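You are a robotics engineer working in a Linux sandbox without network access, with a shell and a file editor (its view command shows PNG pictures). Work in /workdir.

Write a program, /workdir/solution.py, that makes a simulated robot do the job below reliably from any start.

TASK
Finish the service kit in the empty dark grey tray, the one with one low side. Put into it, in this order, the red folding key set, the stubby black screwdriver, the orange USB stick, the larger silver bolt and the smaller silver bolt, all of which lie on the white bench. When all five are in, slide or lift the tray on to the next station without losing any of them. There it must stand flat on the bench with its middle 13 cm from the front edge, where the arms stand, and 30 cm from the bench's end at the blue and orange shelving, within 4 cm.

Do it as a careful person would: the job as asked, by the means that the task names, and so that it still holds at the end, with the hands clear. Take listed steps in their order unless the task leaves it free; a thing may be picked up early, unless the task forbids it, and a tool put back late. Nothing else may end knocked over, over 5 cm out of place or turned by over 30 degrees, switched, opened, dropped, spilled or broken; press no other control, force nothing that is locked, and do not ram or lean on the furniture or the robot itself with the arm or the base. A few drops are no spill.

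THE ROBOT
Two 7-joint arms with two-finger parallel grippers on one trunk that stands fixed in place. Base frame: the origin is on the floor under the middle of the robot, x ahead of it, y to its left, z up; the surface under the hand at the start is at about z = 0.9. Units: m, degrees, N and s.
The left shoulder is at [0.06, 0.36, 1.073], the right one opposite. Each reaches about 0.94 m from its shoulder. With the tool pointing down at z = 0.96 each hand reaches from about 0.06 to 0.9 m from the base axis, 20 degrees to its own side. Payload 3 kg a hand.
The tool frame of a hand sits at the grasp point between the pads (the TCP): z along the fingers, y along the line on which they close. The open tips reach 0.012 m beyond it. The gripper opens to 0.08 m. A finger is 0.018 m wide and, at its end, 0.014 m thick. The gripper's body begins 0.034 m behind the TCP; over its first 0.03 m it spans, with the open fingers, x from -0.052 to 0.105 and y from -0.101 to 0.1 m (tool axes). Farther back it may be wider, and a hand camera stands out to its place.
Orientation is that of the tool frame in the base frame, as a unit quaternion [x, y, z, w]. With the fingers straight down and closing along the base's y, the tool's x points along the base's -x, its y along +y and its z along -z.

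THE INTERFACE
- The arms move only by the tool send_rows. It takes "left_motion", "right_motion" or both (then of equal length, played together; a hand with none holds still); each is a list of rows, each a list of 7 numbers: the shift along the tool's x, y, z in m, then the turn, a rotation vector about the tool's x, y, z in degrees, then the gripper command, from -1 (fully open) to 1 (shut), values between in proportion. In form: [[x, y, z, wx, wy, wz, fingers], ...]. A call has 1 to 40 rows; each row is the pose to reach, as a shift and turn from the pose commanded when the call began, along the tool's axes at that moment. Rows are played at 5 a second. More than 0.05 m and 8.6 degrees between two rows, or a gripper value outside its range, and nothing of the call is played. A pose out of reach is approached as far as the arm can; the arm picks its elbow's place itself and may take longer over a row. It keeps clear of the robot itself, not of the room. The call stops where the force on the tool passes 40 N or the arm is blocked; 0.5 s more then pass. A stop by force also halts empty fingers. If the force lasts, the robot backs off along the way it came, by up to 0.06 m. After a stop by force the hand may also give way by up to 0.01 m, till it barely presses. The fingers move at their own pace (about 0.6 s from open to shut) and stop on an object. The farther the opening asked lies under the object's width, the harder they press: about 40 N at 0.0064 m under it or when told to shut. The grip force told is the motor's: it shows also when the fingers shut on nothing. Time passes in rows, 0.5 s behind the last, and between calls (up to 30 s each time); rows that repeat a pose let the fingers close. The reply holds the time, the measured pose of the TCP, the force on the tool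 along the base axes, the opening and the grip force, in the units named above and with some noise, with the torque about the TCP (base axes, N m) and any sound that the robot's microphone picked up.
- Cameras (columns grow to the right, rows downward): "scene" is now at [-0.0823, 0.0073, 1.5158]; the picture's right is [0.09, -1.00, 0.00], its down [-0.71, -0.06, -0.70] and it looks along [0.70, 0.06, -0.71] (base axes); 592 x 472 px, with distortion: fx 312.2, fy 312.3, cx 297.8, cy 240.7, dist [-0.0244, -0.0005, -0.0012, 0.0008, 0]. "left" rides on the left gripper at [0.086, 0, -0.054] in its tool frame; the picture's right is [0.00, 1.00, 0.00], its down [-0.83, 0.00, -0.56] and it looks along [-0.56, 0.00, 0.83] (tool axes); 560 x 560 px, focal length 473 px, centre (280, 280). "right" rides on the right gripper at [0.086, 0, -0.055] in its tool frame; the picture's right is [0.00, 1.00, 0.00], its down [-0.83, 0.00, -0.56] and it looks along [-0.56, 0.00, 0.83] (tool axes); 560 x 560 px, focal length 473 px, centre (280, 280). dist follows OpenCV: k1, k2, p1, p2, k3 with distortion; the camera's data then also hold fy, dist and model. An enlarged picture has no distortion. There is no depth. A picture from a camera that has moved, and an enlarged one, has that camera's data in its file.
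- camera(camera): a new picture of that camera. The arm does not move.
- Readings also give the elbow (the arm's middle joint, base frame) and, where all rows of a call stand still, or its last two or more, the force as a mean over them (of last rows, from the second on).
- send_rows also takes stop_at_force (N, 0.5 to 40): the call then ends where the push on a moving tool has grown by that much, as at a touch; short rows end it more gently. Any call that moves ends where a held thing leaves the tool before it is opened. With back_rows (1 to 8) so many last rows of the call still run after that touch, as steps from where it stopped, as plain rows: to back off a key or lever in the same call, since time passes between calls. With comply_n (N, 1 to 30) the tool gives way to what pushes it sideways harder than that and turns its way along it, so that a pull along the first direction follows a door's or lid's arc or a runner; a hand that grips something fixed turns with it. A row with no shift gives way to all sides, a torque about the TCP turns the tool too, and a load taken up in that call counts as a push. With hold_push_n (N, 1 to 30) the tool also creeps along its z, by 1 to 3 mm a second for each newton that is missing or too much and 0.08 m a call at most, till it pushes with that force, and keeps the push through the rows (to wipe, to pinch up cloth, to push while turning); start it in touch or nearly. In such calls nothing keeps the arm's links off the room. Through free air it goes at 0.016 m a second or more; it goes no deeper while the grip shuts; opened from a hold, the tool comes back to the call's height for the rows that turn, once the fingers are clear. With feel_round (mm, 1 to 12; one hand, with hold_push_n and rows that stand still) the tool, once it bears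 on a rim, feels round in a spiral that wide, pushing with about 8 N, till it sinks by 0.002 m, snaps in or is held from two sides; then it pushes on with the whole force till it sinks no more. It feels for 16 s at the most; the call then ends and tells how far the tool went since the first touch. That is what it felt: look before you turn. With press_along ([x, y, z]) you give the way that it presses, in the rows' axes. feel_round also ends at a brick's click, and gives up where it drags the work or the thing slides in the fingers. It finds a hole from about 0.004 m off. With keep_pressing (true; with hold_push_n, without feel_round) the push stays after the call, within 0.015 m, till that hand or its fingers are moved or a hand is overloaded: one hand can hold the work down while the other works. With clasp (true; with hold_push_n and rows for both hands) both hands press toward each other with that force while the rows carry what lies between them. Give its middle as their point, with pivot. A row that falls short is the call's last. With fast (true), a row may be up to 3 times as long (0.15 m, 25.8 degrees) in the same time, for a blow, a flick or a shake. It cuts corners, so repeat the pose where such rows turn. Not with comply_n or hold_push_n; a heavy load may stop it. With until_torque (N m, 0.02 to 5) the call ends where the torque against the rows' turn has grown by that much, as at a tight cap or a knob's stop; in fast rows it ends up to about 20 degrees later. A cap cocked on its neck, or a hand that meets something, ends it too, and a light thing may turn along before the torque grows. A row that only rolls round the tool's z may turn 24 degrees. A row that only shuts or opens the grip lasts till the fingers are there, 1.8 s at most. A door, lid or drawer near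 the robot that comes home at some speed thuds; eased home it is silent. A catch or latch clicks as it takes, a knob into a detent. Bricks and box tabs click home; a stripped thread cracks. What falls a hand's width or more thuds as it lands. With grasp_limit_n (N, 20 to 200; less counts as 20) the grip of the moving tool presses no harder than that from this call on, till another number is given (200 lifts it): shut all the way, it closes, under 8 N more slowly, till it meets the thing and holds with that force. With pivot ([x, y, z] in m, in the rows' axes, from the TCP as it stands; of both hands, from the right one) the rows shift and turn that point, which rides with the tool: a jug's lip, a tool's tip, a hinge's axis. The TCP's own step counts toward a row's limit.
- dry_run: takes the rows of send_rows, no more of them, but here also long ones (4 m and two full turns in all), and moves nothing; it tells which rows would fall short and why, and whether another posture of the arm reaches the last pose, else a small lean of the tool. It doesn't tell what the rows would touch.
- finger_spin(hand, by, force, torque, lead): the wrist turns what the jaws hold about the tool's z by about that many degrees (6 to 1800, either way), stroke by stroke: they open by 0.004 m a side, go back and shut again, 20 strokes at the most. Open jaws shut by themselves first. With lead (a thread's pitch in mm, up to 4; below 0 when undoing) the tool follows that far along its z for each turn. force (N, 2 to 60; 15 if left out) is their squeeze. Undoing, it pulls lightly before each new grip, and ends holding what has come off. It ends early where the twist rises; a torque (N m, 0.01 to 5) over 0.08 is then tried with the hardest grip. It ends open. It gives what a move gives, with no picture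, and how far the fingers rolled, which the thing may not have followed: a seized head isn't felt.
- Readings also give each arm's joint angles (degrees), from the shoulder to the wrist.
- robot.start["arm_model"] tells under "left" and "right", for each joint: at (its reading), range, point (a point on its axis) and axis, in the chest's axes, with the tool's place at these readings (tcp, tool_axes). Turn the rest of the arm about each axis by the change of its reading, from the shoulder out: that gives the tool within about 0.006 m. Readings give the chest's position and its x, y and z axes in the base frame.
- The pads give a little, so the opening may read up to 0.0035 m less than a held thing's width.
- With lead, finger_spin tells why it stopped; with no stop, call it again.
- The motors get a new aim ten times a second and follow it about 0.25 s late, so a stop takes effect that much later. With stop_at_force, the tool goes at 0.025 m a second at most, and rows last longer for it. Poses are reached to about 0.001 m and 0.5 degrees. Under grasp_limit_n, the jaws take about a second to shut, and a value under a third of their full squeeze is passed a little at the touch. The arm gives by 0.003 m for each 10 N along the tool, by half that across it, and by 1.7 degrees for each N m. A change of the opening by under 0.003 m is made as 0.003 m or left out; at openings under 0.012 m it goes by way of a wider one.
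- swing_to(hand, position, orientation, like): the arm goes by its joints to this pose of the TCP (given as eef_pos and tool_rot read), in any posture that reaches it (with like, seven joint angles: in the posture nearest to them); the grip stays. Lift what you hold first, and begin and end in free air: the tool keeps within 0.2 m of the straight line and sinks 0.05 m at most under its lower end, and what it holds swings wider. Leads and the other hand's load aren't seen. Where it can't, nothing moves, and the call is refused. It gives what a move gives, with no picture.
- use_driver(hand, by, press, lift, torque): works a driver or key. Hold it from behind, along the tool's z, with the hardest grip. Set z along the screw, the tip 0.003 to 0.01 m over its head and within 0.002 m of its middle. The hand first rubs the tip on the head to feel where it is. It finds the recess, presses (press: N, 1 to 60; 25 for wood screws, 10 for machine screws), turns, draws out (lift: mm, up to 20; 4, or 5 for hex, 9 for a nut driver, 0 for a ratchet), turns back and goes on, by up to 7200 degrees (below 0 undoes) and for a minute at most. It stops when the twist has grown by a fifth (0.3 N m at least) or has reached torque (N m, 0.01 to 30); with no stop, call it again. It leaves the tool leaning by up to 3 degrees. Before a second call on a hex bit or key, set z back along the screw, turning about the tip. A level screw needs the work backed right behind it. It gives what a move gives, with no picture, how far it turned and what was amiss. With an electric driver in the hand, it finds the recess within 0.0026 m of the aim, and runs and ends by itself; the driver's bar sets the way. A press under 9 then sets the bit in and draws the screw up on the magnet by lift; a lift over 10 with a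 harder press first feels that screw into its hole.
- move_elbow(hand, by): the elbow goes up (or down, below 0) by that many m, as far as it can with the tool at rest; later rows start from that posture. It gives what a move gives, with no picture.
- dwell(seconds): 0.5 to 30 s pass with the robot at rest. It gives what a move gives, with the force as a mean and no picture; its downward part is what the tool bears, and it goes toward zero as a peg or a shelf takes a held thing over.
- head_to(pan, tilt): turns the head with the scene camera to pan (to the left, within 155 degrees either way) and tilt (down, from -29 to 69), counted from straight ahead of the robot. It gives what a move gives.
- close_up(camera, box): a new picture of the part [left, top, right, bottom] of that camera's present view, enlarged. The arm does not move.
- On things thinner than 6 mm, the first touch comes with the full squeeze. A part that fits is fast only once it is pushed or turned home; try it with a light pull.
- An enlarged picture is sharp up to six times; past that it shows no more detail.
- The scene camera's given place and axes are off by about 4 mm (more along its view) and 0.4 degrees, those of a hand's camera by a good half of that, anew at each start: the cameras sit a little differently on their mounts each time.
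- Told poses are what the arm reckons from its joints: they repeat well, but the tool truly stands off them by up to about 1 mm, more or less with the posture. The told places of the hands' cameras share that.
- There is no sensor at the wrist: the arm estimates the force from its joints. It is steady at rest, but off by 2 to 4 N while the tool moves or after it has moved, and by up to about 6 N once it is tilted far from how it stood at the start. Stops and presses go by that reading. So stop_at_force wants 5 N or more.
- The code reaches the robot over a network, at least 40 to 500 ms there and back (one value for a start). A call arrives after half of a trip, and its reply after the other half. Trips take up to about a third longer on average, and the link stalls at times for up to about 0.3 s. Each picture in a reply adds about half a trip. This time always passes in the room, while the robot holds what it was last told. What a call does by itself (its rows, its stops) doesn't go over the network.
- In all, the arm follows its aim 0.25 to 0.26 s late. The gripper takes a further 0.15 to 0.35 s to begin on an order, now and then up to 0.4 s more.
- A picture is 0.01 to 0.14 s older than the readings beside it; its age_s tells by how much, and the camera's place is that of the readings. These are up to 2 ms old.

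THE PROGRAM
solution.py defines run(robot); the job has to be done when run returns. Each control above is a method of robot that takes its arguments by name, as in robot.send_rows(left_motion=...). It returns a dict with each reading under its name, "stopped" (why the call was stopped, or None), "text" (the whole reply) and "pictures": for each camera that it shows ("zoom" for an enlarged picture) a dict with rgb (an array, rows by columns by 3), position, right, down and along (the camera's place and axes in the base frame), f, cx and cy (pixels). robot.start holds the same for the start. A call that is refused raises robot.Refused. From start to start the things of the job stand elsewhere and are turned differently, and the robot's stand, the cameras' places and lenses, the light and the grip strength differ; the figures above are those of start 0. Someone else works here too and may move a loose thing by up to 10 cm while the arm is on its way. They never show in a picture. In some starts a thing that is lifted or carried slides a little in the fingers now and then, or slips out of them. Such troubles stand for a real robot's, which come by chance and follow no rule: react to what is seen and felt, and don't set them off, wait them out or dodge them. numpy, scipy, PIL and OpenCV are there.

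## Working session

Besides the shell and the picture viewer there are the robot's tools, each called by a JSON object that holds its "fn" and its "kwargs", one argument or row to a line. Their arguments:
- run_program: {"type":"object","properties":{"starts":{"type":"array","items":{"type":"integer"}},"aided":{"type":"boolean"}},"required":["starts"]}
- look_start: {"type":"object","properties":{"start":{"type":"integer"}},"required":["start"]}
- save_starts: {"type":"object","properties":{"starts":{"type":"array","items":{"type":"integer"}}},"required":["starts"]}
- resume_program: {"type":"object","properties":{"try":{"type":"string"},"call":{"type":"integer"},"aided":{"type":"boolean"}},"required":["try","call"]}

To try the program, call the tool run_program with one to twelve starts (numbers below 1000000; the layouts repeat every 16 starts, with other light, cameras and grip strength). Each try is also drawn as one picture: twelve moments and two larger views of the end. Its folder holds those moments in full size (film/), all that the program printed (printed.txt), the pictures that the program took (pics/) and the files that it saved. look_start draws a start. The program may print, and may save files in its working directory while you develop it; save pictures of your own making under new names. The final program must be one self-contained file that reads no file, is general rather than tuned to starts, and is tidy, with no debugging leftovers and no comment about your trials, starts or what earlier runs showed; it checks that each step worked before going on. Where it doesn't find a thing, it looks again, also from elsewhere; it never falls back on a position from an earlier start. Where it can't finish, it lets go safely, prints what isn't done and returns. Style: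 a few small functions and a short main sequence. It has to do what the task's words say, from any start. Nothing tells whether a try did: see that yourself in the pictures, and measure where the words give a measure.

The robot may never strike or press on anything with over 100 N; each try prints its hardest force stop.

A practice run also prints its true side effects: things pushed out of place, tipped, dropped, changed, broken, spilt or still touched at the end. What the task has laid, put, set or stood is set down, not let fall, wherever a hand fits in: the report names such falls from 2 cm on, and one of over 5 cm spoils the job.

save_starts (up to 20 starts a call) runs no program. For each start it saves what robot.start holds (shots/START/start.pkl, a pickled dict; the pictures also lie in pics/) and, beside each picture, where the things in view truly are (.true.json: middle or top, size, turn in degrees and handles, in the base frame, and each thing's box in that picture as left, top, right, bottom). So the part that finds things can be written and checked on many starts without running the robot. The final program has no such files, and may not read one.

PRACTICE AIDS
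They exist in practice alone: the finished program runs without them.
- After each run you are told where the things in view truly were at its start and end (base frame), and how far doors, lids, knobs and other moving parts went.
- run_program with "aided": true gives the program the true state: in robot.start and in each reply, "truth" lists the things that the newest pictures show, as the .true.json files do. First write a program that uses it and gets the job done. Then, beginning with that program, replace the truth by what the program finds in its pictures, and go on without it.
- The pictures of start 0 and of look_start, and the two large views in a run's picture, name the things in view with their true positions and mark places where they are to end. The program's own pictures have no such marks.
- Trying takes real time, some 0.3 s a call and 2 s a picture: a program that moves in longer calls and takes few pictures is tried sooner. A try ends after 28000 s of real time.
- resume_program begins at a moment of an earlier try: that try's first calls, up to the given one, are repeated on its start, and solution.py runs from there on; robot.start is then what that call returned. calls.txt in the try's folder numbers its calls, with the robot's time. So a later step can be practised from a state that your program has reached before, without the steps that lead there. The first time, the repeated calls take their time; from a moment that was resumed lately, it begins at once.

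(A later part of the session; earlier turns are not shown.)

```bash
cd /workdir; wc -l dev/main.py; ls runs | tail -20; cat dev/main.py | head -420
```

```text
793 dev/main.py
010_start212
010_start225
010_start226
010_start229
010_start232
010_start235
010_start236
010_start237
010_start238
011_start225
011_start226
011_start235
011_start240
011_start249
011_start259
012_start300
012_start301
012_start302
012_start304
012_start307
"""Pack five things into the grey tray, then slide the tray on to the next station.

The hand cameras find each thing by fitting its outline. Grasps and places are chosen on a height map.
Lengths are in m and angles in rad. A pose is (x, y, yaw) on the bench; heights count from the bench top.
"""
from dataclasses import dataclass
from itertools import groupby, product

import cv2
import numpy as np
from scipy.spatial.transform import Rotation

MM, DEG = 0.001, np.pi / 180
BENCH_Z = 0.9
STATION = (0.13, -0.30)                 # from the bench's front corner at the shelving
FLOOR = 2.5 * MM                        # the tray's floor
INNER = np.array([65.5, 55]) * MM       # half the tray's inside
TIP = 12 * MM                           # fingertips beyond the TCP
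CAMERA = (0.086, 0, -0.054)             # in the tool frame
CARRY, HOVER = 46 * MM, 85 * MM         # a carried thing's underside, the TCP before a grasp
SPAN = 0.78                             # an upright hand's reach from the shoulder
SURE = 0.8                              # the least score of a sighting
MARGINS = (1, 3, 5, 7)                  # clearances in mm, and what each weighs with the planners
WEIGHTS = np.array([0.54, 0.32, 0.09, 0.05])
MAP_ORIGIN, MAP_SHAPE = np.array([0.2, -0.9]), (900, 1700)      # the height map has 1 mm cells


class GiveUp(Exception):
    """The job cannot be finished."""


# ---- things

@dataclass(eq=False)
class Thing:
    """A shape model and where the thing was last seen. The lists are in mm and degrees, in the thing's own axes."""
    name: str
    paint: str          # what tells it from its surroundings
    parts: list         # u0, u1, v0, v1, z0, z1, mirrored in v; the first is the main body
    holds: list         # u, v, turn and width of each grasp, the best first
    tips: tuple         # height of the fingertips in a grasp, and how much higher still holds
    spot: tuple = ()    # u, |v| and turn of its place in the tray
    bevel: float = 0    # above 0 for parts that are round about u
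    pose: np.ndarray = None
    base: float = 0.0
    seen: bool = False  # in the latest look

    def __post_init__(self):
        self.parts = np.array([(u0, u1, *sides, z0, z1) for u0, u1, v0, v1, z0, z1 in self.parts
                               for sides in ([(v0, v1), (-v1, -v0)] if v0 else [(-v1, v1)])]) * MM
        self.size = abs(self.parts[:, :2]).max()
        self.outline = np.vstack([corners(*part[:4]) for part in self.parts])


def make_things():
    tray = Thing('tray', 'grey', [(-67.5, 67.5, 0, 56.5, 0, 2.5), (-67.5, -65.5, 0, 56.5, 0, 32), (65.5, 67.5, 0, 56.5, 0, 11.5),
                                  (-67.5, 39, 55, 56.5, 0, 32), (39, 67.5, 55, 56.5, 0, 11.5)],
                 [(-66.5, 0, 90, 10), (-5, 55.7, 0, 10), (-5, -55.7, 0, 10)], (21, 5))
    kit = [Thing('key set', 'red', [(-47.5, 47.5, 0, 13, 0, 2), (-47.5, 47.5, 11, 13.5, 0, 16), (-40, 53.5, 0, 9, 9, 14)],
                 [(0, 0, 0, 27), (-15, 0, 0, 27), (15, 0, 0, 27)], (3, 7), (-20, 0, 90)),
           Thing('screwdriver', 'black', [(-25, 25, 0, 13.5, 2.5, 29.5), (-25, 9.5, 0, 17, 0, 33), (25, 64, 0, 2.7, 13, 18.5)],
                 [(-7, 0, 0, 34), (-2, 0, 0, 34)], (10, 4), (44, 20, 90), bevel=5),
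           Thing('USB stick', 'orange', [(-20.2, 20.2, 0, 8.6, 0.5, 7.5), (20.2, 33, 0, 6, 2, 6)],
                 [(0, 0, 0, 18), (9, 0, 0, 18), (-9, 0, 0, 18), (6.5, 0, 90, 54)], (1.5, 4), (-9, 0, 0)),
           Thing('larger bolt', 'metal', [(-15.2, 15.2, 0, 4, 1, 9), (-15.2, -9.8, 0, 7, 0, 12.5)],
                 [(-8, 0, 0, 15), (-15, 0, 0, 15), (0, 0, 90, 31)], (1.5, 3), (-4, 35, 90), bevel=0.3),
           Thing('smaller bolt', 'metal', [(-12, 12, 0, 3, 0.7, 6.7), (-12, -8, 0, 5.4, 0, 9.6)],
                 [(-5.5, 0, 0, 11.5), (-12, 0, 0, 11.5), (0, 0, 90, 25)], (1.5, 2.5), (-4, 35, 90), bevel=0.3)]
    return tray, kit


# ---- geometry

def spin(xy, yaw):
    xy, c, s = np.asarray(xy, float), np.cos(yaw), np.sin(yaw)
    return np.stack([c * xy[..., 0] - s * xy[..., 1], s * xy[..., 0] + c * xy[..., 1]], -1)


def to_world(pose, xy):
    return spin(xy, pose[2]) + pose[:2]


def to_local(pose, xy):
    return spin(np.asarray(xy) - pose[:2], -pose[2])


def compose(frame, pose):
    return np.array([*to_world(frame, pose[:2]), frame[2] + pose[2]])


def at_height(xy, z):
    return np.concatenate([xy, np.zeros(np.shape(xy)[:-1] + (1,)) + z], -1)


def place(poses, points):
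    """A thing's points (n, 3) in the base frame, for one pose or for each of many."""
    poses = np.asarray(poses)[..., None, :]
    return at_height(spin(points[:, :2], poses[..., 2]) + poses[..., :2], points[:, 2:])


def wrap(angle):
    return (angle + np.pi) % (2 * np.pi) - np.pi


def length(vectors):
    return np.linalg.norm(vectors, axis=-1)


def mesh(*axes):
    return np.stack(np.meshgrid(*axes, indexing='ij'), -1)


def grid(*axes):
    return mesh(*axes).reshape(-1, len(axes))


def corners(u0, u1, v0, v1):
    return np.array([(u0, v0), (u1, v0), (u1, v1), (u0, v1)])


def cell_of(points):
    cell = np.clip(np.int32(np.round((points[..., :2] - MAP_ORIGIN) / MM)), 0, np.array(MAP_SHAPE) - 1)
    return cell[..., 0], cell[..., 1]


def footprint(pose, polygon, height):
    """A map that is that high within a convex polygon."""
    cells = np.int32(np.round((to_world(pose, polygon) - MAP_ORIGIN) / MM))
    return cv2.fillConvexPoly(np.zeros(MAP_SHAPE, np.float32), cells[:, ::-1].copy(), height)


def solids(thing):
    """The corner points of each of a thing's parts."""
    section = spin((1, 0), np.arange(12) * 30 * DEG) if thing.bevel else corners(-1, 1, -1, 1)
    for u0, u1, v0, v1, z0, z1 in thing.parts:
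        middle, half = np.array([v0 + v1, z0 + z1 + 2 * thing.base]) / 2, np.array([v1 - v0, z1 - z0]) / 2
        cut = min(thing.bevel * MM, half[0] / 2)
        yield np.array([(u, *(middle + point * (half - less))) for point in section
                        for u, less in ((u0, cut), (u0 + cut, 0), (u1 - cut, 0), (u1, cut))])


def tool_rotation(yaw, lean=0.0, roll=0.0):
    return Rotation.from_euler('ZYX', [yaw, np.pi + lean, roll])


# ---- seeing

def ramp(values, low, high):
    return np.float32(np.clip((values - low) / (high - low), 0, 1))


def blurred(image, sigma):
    return cv2.GaussianBlur(image, (0, 0), sigma)


def morph(image, operation, size):
    return cv2.morphologyEx(np.float32(image), operation, np.ones((int(size) | 1,) * 2))


def sample(image, pixels):
    return cv2.remap(image, np.float32(pixels), None, cv2.INTER_LINEAR)


def remembered(method):
    """Work out a view's image only once for each argument."""
    def recall(view, argument):
        if (method, argument) not in view.memory:
            view.memory[method, argument] = method(view, argument)
        return view.memory[method, argument]
    return recall


class View:
    """A hand camera's picture in white-balanced log colours, with its projection."""

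    def __init__(self, picture, opening):
        rgb = blurred(np.float32(picture['rgb']), 0.7) + 8
        self.colour = np.float32(np.log(rgb / np.percentile(rgb, 90, axis=(0, 1))))
        self.dark = -self.colour.mean(-1)
        self.origin = np.array(picture['position']) - (0, 0, BENCH_Z)
        self.axes = np.array([picture[axis] for axis in ('right', 'down', 'along')])
        self.focal, self.centre = picture['f'], np.array([picture['cx'], picture['cy']]) - 0.5
        self.scale = self.focal / self.origin[2]
        down, right = np.moveaxis(mesh(*map(np.arange, self.dark.shape)) - self.centre[::-1], -1, 0) / self.focal
        self.clear = np.float32((down < 0.24) | (abs(right) < 4.6 * opening - 0.04))      # not behind a finger
        self.memory = {}

    def project(self, points):
        seen = (points - self.origin) @ self.axes.T
        return seen[..., :2] / np.maximum(seen[..., 2:], 0.01) * self.focal + self.centre

    def overhead(self, image, corner, cell, shape, height):
        """An image laid onto a level grid whose rows count along x and whose columns count along y."""
        points = at_height(self.origin[:2] + corners(-0.05, 0.05, -0.05, 0.05), height)
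        warp = cv2.getPerspectiveTransform(np.float32((points[:, :2] - corner) / cell)[:, ::-1].copy(), np.float32(self.project(points)))
        return cv2.warpPerspective(np.float32(image), warp, shape[::-1], flags=cv2.INTER_LINEAR | cv2.WARP_INVERSE_MAP)

    @remembered
    def edges(self, blur):
        """Edge directions as doubled angles, of length 1 where there is contrast."""
        smooth = blurred(self.colour, 0.7 * blur)
        slope = (cv2.Sobel(smooth, -1, 1, 0) + 1j * cv2.Sobel(smooth, -1, 0, 1)) * blur / 8
        field = (slope ** 2).mean(-1) / ((abs(slope) ** 2).mean(-1) + 0.04 ** 2)
        return np.float32(np.dstack([field.real, field.imag]))

    @remembered
    def paint(self, kind):
        """How much each pixel looks like a kind of surface, from 0 to 1."""
        red, green, blue = np.moveaxis(self.colour, -1, 0)
        warmth = blurred(red - blue, 1.2)       # the tray's grey is bluish, the screwdriver's black brownish
        if kind == 'white':
            return ramp(self.dark, 0.5, 0.15)
        if kind == 'grey':
            return ramp(self.dark, 0.2, 0.45) * ramp(warmth, 0, -0.035)
        if kind == 'black':
            return ramp(self.dark, 0.6, 1) * ramp(warmth, -0.045, -0.01) * ramp(warmth, 0.3, 0.18)
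        if kind == 'red':
            return morph(ramp(red - green - 2 * abs(green - blue), 0.1, 0.3), cv2.MORPH_CLOSE, 10 * MM * self.scale)
        if kind == 'orange':
            return ramp(np.minimum(red - green, green - blue), 0.2, 0.35)
        blur = max(1, 0.45 * MM * self.scale)       # metal shows as fine detail, which soft shadows lack
        detail = blurred(abs(blurred(self.dark, 0.6 * blur) - blurred(self.dark, 1.8 * blur)), blur)
        grain = np.percentile(detail, 40) * np.exp(0.6 * np.maximum(blurred(self.dark, 3 * blur), 0))
        return morph(ramp(detail - 1.5 * grain, 0.006, 0.02), cv2.MORPH_CLOSE, 4 * blur)

    def uncovered(self, things, margin, floor=False):
        """Which pixels are neither behind a finger nor near one of the things; the tray's floor counts only if asked."""
        mask = self.clear.copy()
        for thing in things:
            for solid in list(solids(thing))[thing.name == 'tray' and not floor:]:
                hull = cv2.convexHull(np.int32(self.project(place(thing.pose, solid))))
                cv2.fillConvexPoly(mask, hull, 0)
                cv2.polylines(mask, [hull], True, 0, int(2 * (margin + thing.bevel * MM) * self.scale))
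        return mask

    def match(self, kind, poses, points, normals, blur):
        """Score outlines from 0 to 2: edges along them, and the paint inside but not outside."""
        pixels, paint, blur = self.project(place(poses, points)), self.paint(kind), max(1, blur * self.scale)
        doubled = np.column_stack([normals[:, 0] ** 2 - normals[:, 1] ** 2, 2 * normals.prod(1)])
        edge = (sample(self.edges(round(1.5 ** round(np.log(blur) / np.log(1.5)))), pixels) * doubled).sum(-1)
        step = sample(paint, pixels - normals * (blur + 1)) - sample(paint, pixels + normals * (3 * blur + 1))
        return (edge + step).mean(-1)


def silhouette(view, thing, pose):
    """Points on a thing's outline as the camera sees it, and their outward normals in the picture."""
    points, normals, hulls = [], [], []
    for solid in solids(thing):
        solid = solid[cv2.convexHull(np.float32(view.project(place(pose, solid))), returnPoints=False)[:, 0]]
        hull = view.project(place(pose, solid))
        sides = np.roll(hull, -1, 0) - hull
        outward, ends = sides[:, ::-1] * (1, -1) / length(sides)[:, None], np.append(0, length(sides).cumsum())
        at = np.interp(np.arange(0.5, ends[-1], min(thing.size / 14, 3 * MM) * view.scale), ends, range(len(ends)))
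        side, share = np.int32(at), at[:, None] % 1
        points.append(solid[side] * (1 - share) + np.roll(solid, -1, 0)[side] * share)
        normals.append(outward[side])
        hulls.append((hull, outward))
    points, normals = np.vstack(points), np.vstack(normals)
    beyond = view.project(place(pose, points)) + 0.5 * normals
    free = np.all([(((beyond[:, None] - hull) * outward).sum(-1) > 0).any(1) for hull, outward in hulls], 0)
    return points[free], normals[free]


def fit(view, thing, pose, wary=True):
    """Refine a pose from coarse to fine; the score is 0 unless most of the outline is in view."""
    steps = grid(*[np.arange(-3, 4) / 2] * 3) * (1, 1, 1 / thing.size)
    for scale in np.geomspace(thing.size / 9, max(thing.size / 70, 0.5 * MM), 5):
        points, normals = silhouette(view, thing, pose)
        seen = sample(view.clear, view.project(place([pose], points)))[0] > 0.99
        if seen.mean() < 0.75:
            return 0, pose
        poses = pose + steps * scale
        scores = view.match(thing.paint, poses, points[seen], normals[seen], scale)
        pose = poses[scores.argmax()]
    return scores.max() * (silvery(view, thing, pose) if wary and thing.paint == 'metal' else 1), pose


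def silvery(view, thing, pose):
    """A bolt is neither black nor coloured, and it has the same plain ground all round it, which a mere edge hasn't."""
    points, normals = silhouette(view, thing, pose)
    outline, outward = view.project(place([pose], points)), normals * MM * view.scale
    inside = grid(np.linspace(-0.85, 0.85, 15) * thing.size, np.linspace(-2, 2, 5) * MM, [thing.base + 5 * MM])
    body = sample(view.colour, view.project(place([pose], inside)))[0]
    grey = ramp(np.percentile(-body.mean(1), 85), 1.55, 1.15) * ramp(np.percentile(np.ptp(body, axis=1), 80), 0.25, 0.1)
    ground = sample(view.colour, outline + 4 * outward)[0]
    ground -= np.median(ground, 0)
    even = np.mean((abs(ground.mean(1)) < 0.25) & (np.ptp(ground, axis=1) < 0.1))
    busy = sample(view.paint('metal'), outline + 12 * outward).mean()
    return grey * min(1, 0.25 + even) * (1 - 0.3 * ramp(busy, 0.1, 0.3)) * sample(view.clear, outline + 6 * outward).min()


def candidates(view, thing, others):
    """Poses where a patch of the thing's paint and size stands out from its surroundings."""
    cell, lonely = (1 * MM, 2) if thing.paint == 'metal' else (2 * MM, 1)
    corner = view.origin[:2] - view.origin[2] * (1 + view.axes[2, :2] / view.axes[2, 2])
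    shape, reach = (int(2 * view.origin[2] / cell),) * 2, int((1.7 * thing.size + 8 * MM) / cell)
    paint = view.overhead(view.paint(thing.paint) * view.uncovered(others, 3 * MM), corner, cell, shape, thing.parts[:, 5].max() / 2)
    offsets = mesh(*[np.arange(-reach, reach + 1) * cell] * 2)
    best, yaws = np.zeros_like(paint), np.zeros_like(paint)
    for yaw in np.arange(0, 180, 12) * DEG:
        outside = (abs(spin(offsets, -yaw)) - thing.parts[0, [1, 3]]).max(-1)
        body, ring = np.float32(outside < 0), np.float32((outside > 5 * MM) & (outside < 7 * MM + 0.2 * thing.size))
        scores = cv2.filter2D(paint, -1, body / body.sum() - lonely * ring / ring.sum(), borderType=cv2.BORDER_CONSTANT)
        yaws[scores > best] = yaw
        best = np.maximum(best, scores)
    for _ in range(1 + 2 * lonely):
        _, score, _, (column, row) = cv2.minMaxLoc(best)
        if score < 0.25:
            return
        yield np.array([*corner + (row * cell, column * cell), yaws[row, column]])
        cv2.circle(best, (column, row), int(0.7 * thing.size / cell), 0, cv2.FILLED)


def search(view, thing, others, possible):
    """Scores and poses of whatever looks like the thing at a possible place."""
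    turns = (0, 90, 180, 270) if thing.name == 'tray' else (0, 180)
    return [fit(view, thing, pose + (0, 0, turn * DEG)) for pose in candidates(view, thing, others) if possible(pose) for turn in turns]


def find_corner(view):
    """The pose of the bench's front corner at the shelving, or None."""
    along = np.arange(10, 160, 8) * MM
    points = np.vstack([grid([0], -along, [0]), grid(along, [0], [0])])
    normals = np.repeat([(-1, 0, 0), (0, 1, 0)], len(along), 0) @ view.axes[:2].T
    pose = at_height(view.origin[:2], 0)
    for step, count in ((6 * MM, 35), (2 * MM, 5), (0.7 * MM, 5)):
        span = np.arange(-count, count + 1) * step
        poses = pose + grid(span, span, np.arange(-2, 3) * step / 0.15)
        scores = view.match('white', poses, points, normals / length(normals)[:, None], step)
        pose = poses[scores.argmax()]
    return pose if scores.max() > 1.1 else None


def clutter(view, things):
    """A map of cautious heights for whatever else the view shows: large black bodies count as tall."""
    other = np.float32((view.paint('metal') > 0.9) | (view.dark > 0.8) | (np.ptp(view.colour, axis=-1) > 0.25))
    other = morph(other * view.uncovered(things, 10 * MM, floor=True), cv2.MORPH_OPEN, 3)
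    tall = morph(morph(other * (view.dark > 0.9), cv2.MORPH_OPEN, 20 * MM * view.scale), cv2.MORPH_DILATE, 0.1 * view.scale)
    return view.overhead(other * (30 + 55 * tall) * MM, MAP_ORIGIN, MM, MAP_SHAPE, 0)


# ---- arms

class Arm:
    """One arm. Its angles are the yaw, lean and roll of the tool, all 0 with the fingers straight down."""

    def __init__(self, robot, name):
        self.robot, self.name, self.state = robot, name, robot.start
        self.side = 1 if name == 'left' else -1
        self.shoulder = np.add(robot.start['chest position'], robot.start['arm_model'][name]['point'][0]) - (0, 0, BENCH_Z)
        self.opening, self.angles, self.finger_edges = self.width, self.measured_angles(), 0

    @property
    def position(self):
        return np.array(self.state[f'{self.name}_eef_pos']) - (0, 0, BENCH_Z)

    @property
    def rotation(self):
        return Rotation.from_quat(self.state[f'{self.name}_tool_rot'])

    @property
    def width(self):
        return self.state[f'{self.name}_grip_width']

    def measured_angles(self):
        yaw, lean, roll = (self.rotation * tool_rotation(0).inv()).as_euler('ZYX')
        return self.unwound(self.position, (yaw, lean, -roll))

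    def bearing(self, point):
        return np.arctan2(point[1] - self.shoulder[1], point[0] - self.shoulder[0])

    def unwound(self, point, angles):
        """The same angles, with the yaw inside the wrist's range."""
        middle = self.bearing(point) - self.side * 45 * DEG
        return np.array([middle + wrap(angles[0] - middle), *angles[1:]])

    def twist(self, point, yaw):
        return abs(wrap(yaw - self.bearing(point) + self.side * 5 * DEG))

    def reaches(self, point, angles):
        axis = tool_rotation(*angles).apply((0, 0, 1))
        flange = np.asarray(point) - 0.207 * axis - self.shoulder
        along = flange @ axis
        stretch = np.hypot(length(flange - along * axis) - 0.088, along)
        return 0.25 < stretch < 0.708 and -190 * DEG < self.side * (self.unwound(point, angles)[0] - self.bearing(point)) < 100 * DEG

    def move(self, point=None, angles=None, opening=None, step=0.04, rest=1, **options):
        """Go straight to a pose; False if a touch or a slip stopped the move."""
        start, first = self.position, self.measured_angles()
        point = start if point is None else np.asarray(point, float)
        self.angles = self.unwound(point, self.angles if angles is None else angles)
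        self.opening = self.opening if opening is None else opening
        count = max(length(point - start) / step, abs(self.angles - first).sum() / (7.5 * DEG))
        shares, grip = np.linspace(0, 1, int(count) + 2)[1:], float(np.clip(1 - self.opening / 0.04, -1, 1))
        back = self.rotation.inv()
        rows = [[*back.apply(share * (point - start)).tolist(),
                 *(back * tool_rotation(*(first + share * (self.angles - first)))).as_rotvec(degrees=True).tolist(), grip]
                for share in [*shares, *[1] * rest]]
        self.state = self.robot.send_rows(**{f'{self.name}_motion': rows[:40]}, **options)
        if self.state['stopped']:
            return False
        return len(shares) <= 40 or self.move(point, step=step, rest=rest, **options)

    def rise(self, height, **options):
        return self.position[2] > height - 5 * MM or self.move(at_height(self.position[:2], height), **options)

    def lower(self, point):
        """Go down gently; False if something was touched on the way."""
        return self.move(point, step=3 * MM, stop_at_force=7)

    def travel(self, point, angles, opening):
        """Take the empty hand to a pose, turning it nearer the body where the reach demands that."""
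        self.rise(HOVER)
        start, first, angles = self.position, self.angles, self.unwound(point, angles)
        if not all(self.reaches(start + s * (point - start), first + s * (angles - first)) for s in np.linspace(0.1, 0.9, 9)):
            near = at_height(self.shoulder[:2] + spin((0.55, 0), self.bearing((start + point) / 2)), 0.2)
            self.move(near, rest=0)
            self.move(near, angles, rest=0)
        if not self.move(point, angles, opening):
            raise GiveUp(f'the {self.name} arm was stopped in free air')
```

```bash
cd /workdir; sed -n 420,900p dev/main.py
```

```text
            raise GiveUp(f'the {self.name} arm was stopped in free air')

    def release(self):
        self.move(opening=max(self.width + 6 * MM, 14 * MM), rest=2)
        self.rise(self.position[2] + 0.04, step=0.012, rest=0)

    def look(self):
        """Take a picture; where the open fingertips show in it corrects the camera's place."""
        view = View(self.robot.camera(camera=self.name)['pictures'][self.name], self.width)
        if self.width > 0.079:
            self.finger_edges = self.finger_edges + view.edges(2)[..., 0]
        if np.ndim(self.finger_edges):
            fronts = grid([6], [-50, -48, -46, -44, 44, 46, 48, 50], [12])
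            pads = grid([-7, -6, -5, -4], [-40, 40], [12])
            points = self.position + self.rotation.apply(np.vstack([fronts, pads]) * MM)
            across = np.arange(-18, 19) * 0.4 * MM
            shifts = grid(across, across, np.arange(-13, 9) * 1.2 * MM) @ view.axes
            scores = sample(self.finger_edges, view.project(points - shifts[:, None])) @ np.repeat([-1, 1], 8)
            view.origin += shifts[scores >= scores.max() - 0.08 * abs(scores.max())].mean(0)
        return view


# ---- planning

def hand_points(opening):
    """Points on the lower side of the fingers, the gripper's body and the camera, in the tool frame."""
    profile = np.array([(-opening / MM / 6, 12), (0, 12), (4.7, 12), (9.3, 12), (14, 12), (16, -3), (21, -15), (26, -24)]) * MM
    fingers = [(x, side * (opening / 2 + y), z) for side in (-1, 1) for x in np.linspace(-9, 9, 5) * MM for y, z in profile]
    body = grid(np.linspace(-32, 32, 3), np.linspace(-102, 102, 13), [-34]) * MM
    return np.vstack([fingers, body, grid((-52, 70, 88, 105), (-20, 0, 20), [-36]) * MM])


def underside(thing):
    """Points on the lower side of a thing's parts; round parts rise toward their flanks."""
    return np.array([(u, v, z0 + bool(thing.bevel) * abs(v - (v0 + v1) / 2) * 0.7)
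                     for u0, u1, v0, v1, z0, _ in thing.parts
                     for u, v in grid(np.linspace(u0, u1, int((u1 - u0) / (4 * MM)) + 2), np.linspace(v0, v1, 3))])


class Relief:
    """The heights of everything but one thing, widened by each of the margins."""

    def __init__(self, job, without):
        heights = job.clutter.copy()
        for thing in job.known(without):
            steps = ((1, 0.76), (0.85, 0.9), (0.6, 1)) if thing.bevel else ((1, 1),)        # a round top, as widths and heights
            for (u0, u1, v0, v1, _, top), (wide, high) in product(thing.parts, steps):
                np.maximum(heights, footprint(thing.pose, corners(u0, u1, v0 * wide, v1 * wide), thing.base + top * high), out=heights)
        self.layers = np.stack([cv2.dilate(heights, cv2.getStructuringElement(cv2.MORPH_ELLIPSE, (2 * margin + 1,) * 2))
                                for margin in MARGINS])

    def lift(self, points):
        """How far a set of points has to be raised to stay clear, for each margin."""
        rows, columns = cell_of(points)
        return np.maximum((self.layers[:, rows, columns] - points[..., 2]).max(-1), 0)


@dataclass
class Grasp:
    cost: float
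    key: tuple
    arm: Arm
    point: np.ndarray
    angles: np.ndarray
    opening: float
    depth: float            # from the TCP down to the thing's underside
    held: np.ndarray        # the thing's pose under the hand


def plan_grasp(job, thing, aim, tried):
    """The roomiest and most upright grasp, preferably by an arm that also reaches the aim."""
    relief, best = Relief(job, thing), None
    tips, slack = np.array(thing.tips) * MM
    skews, rolls = ((0,), (0,)) if thing is job.tray else ((0, -15, 15), (0, -8, 8, -15, 15))
    for key in product(job.arms, range(len(thing.holds)), (0, 180), skews, (0, -10, 10, -20, 20, -30, 30), rolls):
        arm, rank, flip, skew, lean, roll = key
        u, v, turn, width = thing.holds[rank]
        angles = np.array([thing.pose[2] / DEG + turn + flip + skew, lean, roll]) * DEG
        cost = (1.2 * rank + 0.25 * abs(skew) + 0.15 * abs(lean) + 0.2 * abs(roll) + 4 * tried.count(key)
                + 6 * bool(lean or roll or not job.serves(arm, aim))
                + 1.2 * arm.twist(aim if thing is job.tray else thing.pose, angles[0])
                + 0.3 * abs(wrap(angles - arm.angles)).sum() + 2 * length(thing.pose[:2] - arm.position[:2])) * MM
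        if best and cost > best.cost:
            continue
        rotation, opening = tool_rotation(*angles), (width + 12 + 0.3 * abs(skew)) * MM
        point = at_height(to_world(thing.pose, (u * MM, v * MM)) - rotation.apply((0, 0, TIP / 2))[:2], thing.base + tips + TIP)
        if not (arm.reaches(point, angles) and arm.reaches(at_height(point[:2], HOVER), angles)):
            continue
        lift = relief.lift(point + rotation.apply(hand_points(opening)) - (0, 0, 1.2 * MM))
        cost += WEIGHTS @ lift + 5 * max(lift[0] - slack, 0)
        if not best or cost < best.cost:
            held = compose((0, 0, -(turn + flip) * DEG), (-u * MM, -v * MM, 0))
            held[:2] += spin(rotation.apply((0, 0, TIP / 2))[:2], -angles[0])
            point[2] += min(lift[0], slack)
            best = Grasp(cost, key, arm, point, angles, opening, point[2] - thing.base, held)
    if not best:
        raise GiveUp(f'the {thing.name} is out of reach')
    return best


def plan_slot(job, thing, grasp):
    """The upright hand's pose that sets the held thing down best in the tray, or None if it can't."""
    tray, arm, relief, best = job.tray, grasp.arm, Relief(job, thing), (np.inf, None)
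    if grasp.angles[1:].any() or not job.serves(arm, tray.pose[:2]):
        return None
    hand = tool_rotation(0).apply(hand_points(arm.width + 6 * MM)) + (0, 0, grasp.depth)
    points = np.vstack([place(grasp.held, underside(thing)), hand]) + (0, 0, FLOOR)
    spots = grid(np.arange(-60, 61, 1.5), np.arange(-51, 52, 1.5)) * MM
    spots = spots[length(to_world(tray.pose, spots) - arm.shoulder[:2]) < SPAN]
    for turn in np.arange(0, 360, 15) * DEG:
        yaw = turn - grasp.held[2]
        room = (INNER - abs(spots[:, None] + spin(to_world(grasp.held, thing.outline), yaw))).min((1, 2))
        fits = room > 2 * MM
        if arm.twist(tray.pose, tray.pose[2] + yaw) > 92 * DEG or not fits.any():
            continue
        poses = at_height(to_world(tray.pose, spots[fits]), tray.pose[2] + yaw)
        u, v = (spots[fits] + spin(grasp.held[:2], yaw)).T
        astray = np.hypot(u - thing.spot[0] * MM, abs(v) - thing.spot[1] * MM) + 2 * thing.size * abs(np.sin(turn - thing.spot[2] * DEG))
        costs = WEIGHTS @ relief.lift(place(poses, points)) + 0.25 * astray + np.maximum(4.5 * MM - room[fits], 0)
        if costs.min() < best[0]:
            best = (costs.min(), poses[costs.argmin()])
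    return best[1]


def plan_rest(job, thing, grasp):
    """The hand's pose that sets the held thing down on a free part of the bench between the arms."""
    arm, relief = grasp.arm, Relief(job, thing)
    spots = grid(job.bench[0] + np.arange(0.1, 0.3, 0.02), np.arange(-0.4, 0.41, 0.02))
    around = at_height(spin(grid(np.arange(0, 0.085, 0.005), [0])[:, None], np.arange(0, 360, 6) * DEG).reshape(-1, 2), 0)
    costs = 20 * relief.lift(at_height(spots, 0)[:, None] + around)[-1] + length(spots - (job.bench[0] + 0.16, 0))
    for spot in spots[costs.argsort()]:
        yaw = grasp.angles[0] + arm.bearing(spot) - arm.bearing(grasp.point)
        if arm.reaches(at_height(spot, HOVER), (yaw, *grasp.angles[1:])):
            return at_height(spot, yaw)
    return at_height(grasp.point[:2], grasp.angles[0])


# ---- the job

class Job:
    def __init__(self, robot):
        self.arms = self.left, self.right = Arm(robot, 'left'), Arm(robot, 'right')
        self.tray, self.kit = make_things()
        self.things = [self.tray, *self.kit]
        self.bench, self.clutter = None, np.zeros(MAP_SHAPE, np.float32)

    def known(self, without=None):
        return [thing for thing in self.things if thing.pose is not None and thing is not without]

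    def packed(self, thing):
        if thing is self.tray or thing.pose is None or self.tray.pose is None:
            return False
        return (abs(to_local(self.tray.pose, to_world(thing.pose, thing.outline))) < INNER + 5 * MM).all()

    def free(self, pose):
        """Whether a place is on the bench, within reach and not taken by something else."""
        near = any(length(pose[:2] - arm.shoulder[:2]) < 0.88 for arm in self.arms)
        around = pose[:2] + corners(-1, 1, -1, 1) * 5 * MM
        return near and (to_local(self.bench, around) * (1, -1) > 0).all() and not self.clutter[cell_of(around)].any()

    def serves(self, arm, point):
        """Whether an arm reaches all round a place, or at least better than the other arm."""
        distances = {each: length(point - each.shoulder[:2]) for each in self.arms}
        return distances[arm] <= max(SPAN - 0.04, min(distances.values()))

    def update(self, thing, pose):
        """Note a thing's new pose; the tray takes its contents along."""
        for other in filter(self.packed, self.kit if thing is self.tray else ()):
            other.pose = compose(pose, at_height(to_local(thing.pose, other.pose[:2]), other.pose[2] - thing.pose[2]))
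        thing.pose = pose
        thing.base = FLOOR if self.packed(thing) else 0

    def park(self, arm):
        if arm.side * arm.position[1] < 0.45 or arm.position[2] < 0.2:
            arm.travel(np.array([0.38, arm.side * 0.52, 0.3]), (0, 0, 0), 0.08)

    def use(self, arm):
        self.park(self.right if arm is self.left else self.left)

    def view(self, target, distance, arm=None, yaw=0):
        """Look at a place on the bench from as nearly above it as an arm gets."""
        nearest = self.left if target[1] > 0 else self.right
        sight = CAMERA + distance * np.array([-np.sin(28 * DEG), 0, np.cos(28 * DEG)])
        for (arm, yaw), lean in product([(arm or nearest, yaw), (nearest, nearest.bearing(target))], (28, 14, 0, -15)):
            angles = (yaw, lean * DEG, 0)
            point = at_height(target[:2], 0) - tool_rotation(*angles).apply(sight)
            if arm.reaches(point, angles):
                break
        self.use(arm)
        arm.travel(point, angles, 0.08)
        return arm.look()

    def sightings(self, view, thing, wanted):
        """Scores and poses for a thing: where it was, which is favoured, and all over the view if it is wanted."""
        if thing.pose is not None:
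            for turn in (0, np.pi) if thing.paint == 'metal' else (0,):
                score, pose = fit(view, thing, thing.pose + (0, 0, turn), wary=not self.packed(thing))
                yield score + 0.15, pose
        if thing in wanted:
            others = [other for other in self.known() if other.paint != thing.paint or other not in wanted]
            yield from search(view, thing, [] if thing is self.tray else others, self.free)

    def study(self, views, wanted):
        """Note where the views show each thing; of things that look alike, the surest sighting is placed first."""
        for _, alike in groupby(self.things, lambda thing: thing.paint):
            alike, placed = list(alike), []
            found = [(*sighting, thing) for thing in alike for view in views for sighting in self.sightings(view, thing, wanted)]
            for score, pose, thing in sorted(found, key=lambda sighting: -sighting[0]):
                taken = any(other is thing or length(other.pose[:2] - pose[:2]) < 8 * MM for other in placed)
                if score > SURE and not taken:
                    self.update(thing, pose)
                    placed.append(thing)
            for thing in alike:
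                thing.seen = thing in placed

    def survey(self, shift=0.0):
        """Look along the bench for its corner, for the things and for what stands in the way."""
        views = []
        for x, y in (0.5, 0.55), (0.45, 0.68), (0.45, 0.42):
            if self.bench is None:
                views.append(self.view((x, y), 0.43))
                self.bench = find_corner(views[-1])
        if self.bench is None:
            raise GiveUp("the bench's corner was not found")
        views += [self.view(to_world(self.bench, (0.16 + shift, shift - along)), 0.43) for along in np.arange(0.3, 1.2, 0.2)]
        afresh = len(self.known()) < len(self.things)       # a thing not yet known may have been mapped as clutter
        self.clutter *= not afresh
        self.study(views, self.things)
        if afresh:
            inland = footprint(self.bench, corners(0.03, 0.7, -1.6, -0.03), 1)
            self.clutter = inland * np.max([clutter(view, self.known()) for view in views], 0)

    def find(self, thing, arm=None, yaw=0, also=()):
        """Look closely at a thing; if it isn't there, from higher up and then along the whole bench."""
        for attempt in range(4):
            if thing.pose is not None:
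                self.study([self.view(thing.pose, 0.19 + 1.2 * thing.size, arm, yaw)], [thing, *also])
                if thing.seen:
                    return True
            if attempt == 0 and thing.pose is not None:
                self.study([self.view(thing.pose, 0.4)], [thing])
            if attempt < 3 and not thing.seen:
                self.survey(0.05 * attempt)
        return False

    def insist(self, thing, *how, **more):
        if not self.find(thing, *how, **more):
            raise GiveUp(f'the {thing.name} was not found')

    def holds_other_bolt(self, thing, width):
        """The grip's width tells the bolts apart; if they were mixed up, put that right."""
        bolts = [bolt for bolt in self.kit if bolt.paint == 'metal']
        felt = min(bolts, key=lambda bolt: abs(2 * np.append(bolt.parts[:, 3], bolt.size) - width - 0.7 * MM).min())
        if thing is not bolts[0] or felt is thing:
            return False
        thing.pose, felt.pose = None, thing.pose
        return True

    def pick(self, thing, aim, tried):
        """Look at a thing once more and grip it; the grasp, or None if that failed."""
        grasp = plan_grasp(self, thing, aim, tried)
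        self.insist(thing, grasp.arm, grasp.angles[0])
        if self.packed(thing):
            return None
        grasp = plan_grasp(self, thing, aim, tried)
        arm = grasp.arm
        self.use(arm)
        arm.travel(at_height(grasp.point[:2], HOVER), grasp.angles, grasp.opening)
        if not (arm.move(grasp.point + (0, 0, 36 * MM), step=0.02) and arm.lower(grasp.point)):
            arm.move(arm.position + (0, 0, 1.5 * MM))
        arm.move(opening=0, rest=3)
        if arm.width > (1 if thing is self.tray else 4) * MM and not self.holds_other_bolt(thing, arm.width):
            return grasp
        tried.append(grasp.key)
        arm.move(opening=grasp.opening, rest=2)
        arm.rise(HOVER, step=0.012)
        return None

    def set_down(self, grasp, pose, floor, depth):
        """Carry the held thing, which hangs that deep under the TCP, low to a pose and lower it; False if it slipped out."""
        arm = grasp.arm
        if not (arm.rise(depth + CARRY, step=0.012) and arm.move(at_height(pose[:2], depth + CARRY), (pose[2], *grasp.angles[1:]), step=0.025)):
            return False
        arm.lower(at_height(pose[:2], min(depth, grasp.depth) + floor + 0.5 * MM))
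        return arm.width > 4 * MM

    def put(self, thing, grasp):
        """Set the held thing down in the tray; if there is no slot, or it meets something high there, on the bench."""
        arm = grasp.arm
        depth, slot = arm.position[2] - thing.base, plan_slot(self, thing, grasp)
        if slot is None or self.set_down(grasp, slot, FLOOR, depth) and arm.position[2] - depth > FLOOR + 18 * MM:
            self.set_down(grasp, plan_rest(self, thing, grasp), 0, depth)
        self.update(thing, compose(at_height(arm.position[:2], arm.angles[0]), grasp.held))
        arm.release()

    def pack(self, thing):
        """Pick and put until a look shows the thing in the tray, or nowhere else after it was let go there."""
        tried = []
        for _ in range(12):
            if thing.pose is None:
                self.insist(thing)
            grasp = self.pick(thing, self.tray.pose[:2], tried)
            if grasp:
                self.put(thing, grasp)
                self.insist(self.tray, grasp.arm, grasp.arm.angles[0], also=[thing])
                if not (thing.seen or self.find(thing) or self.packed(thing)):
                    raise GiveUp(f'the {thing.name} was lost')
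            if self.packed(thing):
                return
        raise GiveUp(f'the {thing.name} could not be put into the tray')

    def make_room(self, thing):
        """Nudge a long thing that lies across the tray toward its high end, with shut fingers."""
        tray, depth = self.tray, FLOOR + TIP + 2.5 * MM
        u, v = to_local(tray.pose, thing.pose[:2])
        start, end = to_world(tray.pose, [(u + 36 * MM, v), (44 * MM - INNER[0], v)])
        arm = min(self.arms, key=lambda arm: length(arm.position[:2] - start))
        yaw = min(tray.pose[2] + np.array([90, -90]) * DEG, key=lambda yaw: arm.twist(start, yaw))
        if abs(np.cos(thing.pose[2] - tray.pose[2])) > 0.4 or not -42 * MM < u < 10 * MM or not arm.reaches(at_height(start, depth), (yaw, 0, 0)):
            return
        arm.travel(at_height(start, 0.055), (yaw, 0, 0), 0)
        if arm.lower(at_height(start, depth)):
            arm.move(at_height(end, depth), step=5 * MM)
            arm.move(at_height(end + 0.1 * (start - end), 0.05))
        self.insist(tray, arm, yaw, also=[thing])

    def slide(self):
        """Pinch a high wall of the tray and slide it to the station, as far as an arm reaches at a time."""
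        tray, goal, tried = self.tray, to_world(self.bench, STATION), []
        for _ in range(8):
            if length(goal - tray.pose[:2]) < 0.012:
                return
            grasp = self.pick(tray, goal, tried)
            if grasp:
                arm, start, way = grasp.arm, grasp.arm.position, at_height(goal - tray.pose[:2], 0)
                share = max((s for s in np.linspace(0, 1, 21) if arm.reaches(start + s * way, grasp.angles)), default=0)
                arm.move(start + share * way, step=0.012)
                self.update(tray, tray.pose + at_height((arm.position - start)[:2], 0))
                arm.release()
                self.insist(tray, arm, arm.angles[0], also=self.kit)
        raise GiveUp('the tray could not be moved to the station')

    def check(self):
        """Put back whatever is no longer in the tray."""
        for thing in self.kit:
            if not (thing.seen or self.find(thing)):
                print(f'The {thing.name} was let go in the tray but cannot be seen there.')
            if not self.packed(thing):
                self.pack(thing)

    def let_go(self):
        for arm in self.arms:
            if arm.opening == 0 and arm.width > 1 * MM:
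                arm.lower(at_height(arm.position[:2], TIP + 2 * MM))
                arm.release()
            arm.rise(0.15)


def run(robot):
    job = Job(robot)
    try:
        job.survey()
        job.insist(job.tray)
        for thing in job.kit:
            job.pack(thing)
            if thing is job.kit[0]:
                job.make_room(thing)
        job.slide()
        job.check()
        print('Done: the five things are in the tray, and the tray is at the station.')
    except (GiveUp, robot.Refused) as trouble:
        missing = ', '.join(thing.name for thing in job.kit if not job.packed(thing)) or 'nothing'
        print(f'Not done: {trouble}. Not in the tray: {missing}. The tray may not be at the station.')
        job.let_go()
```

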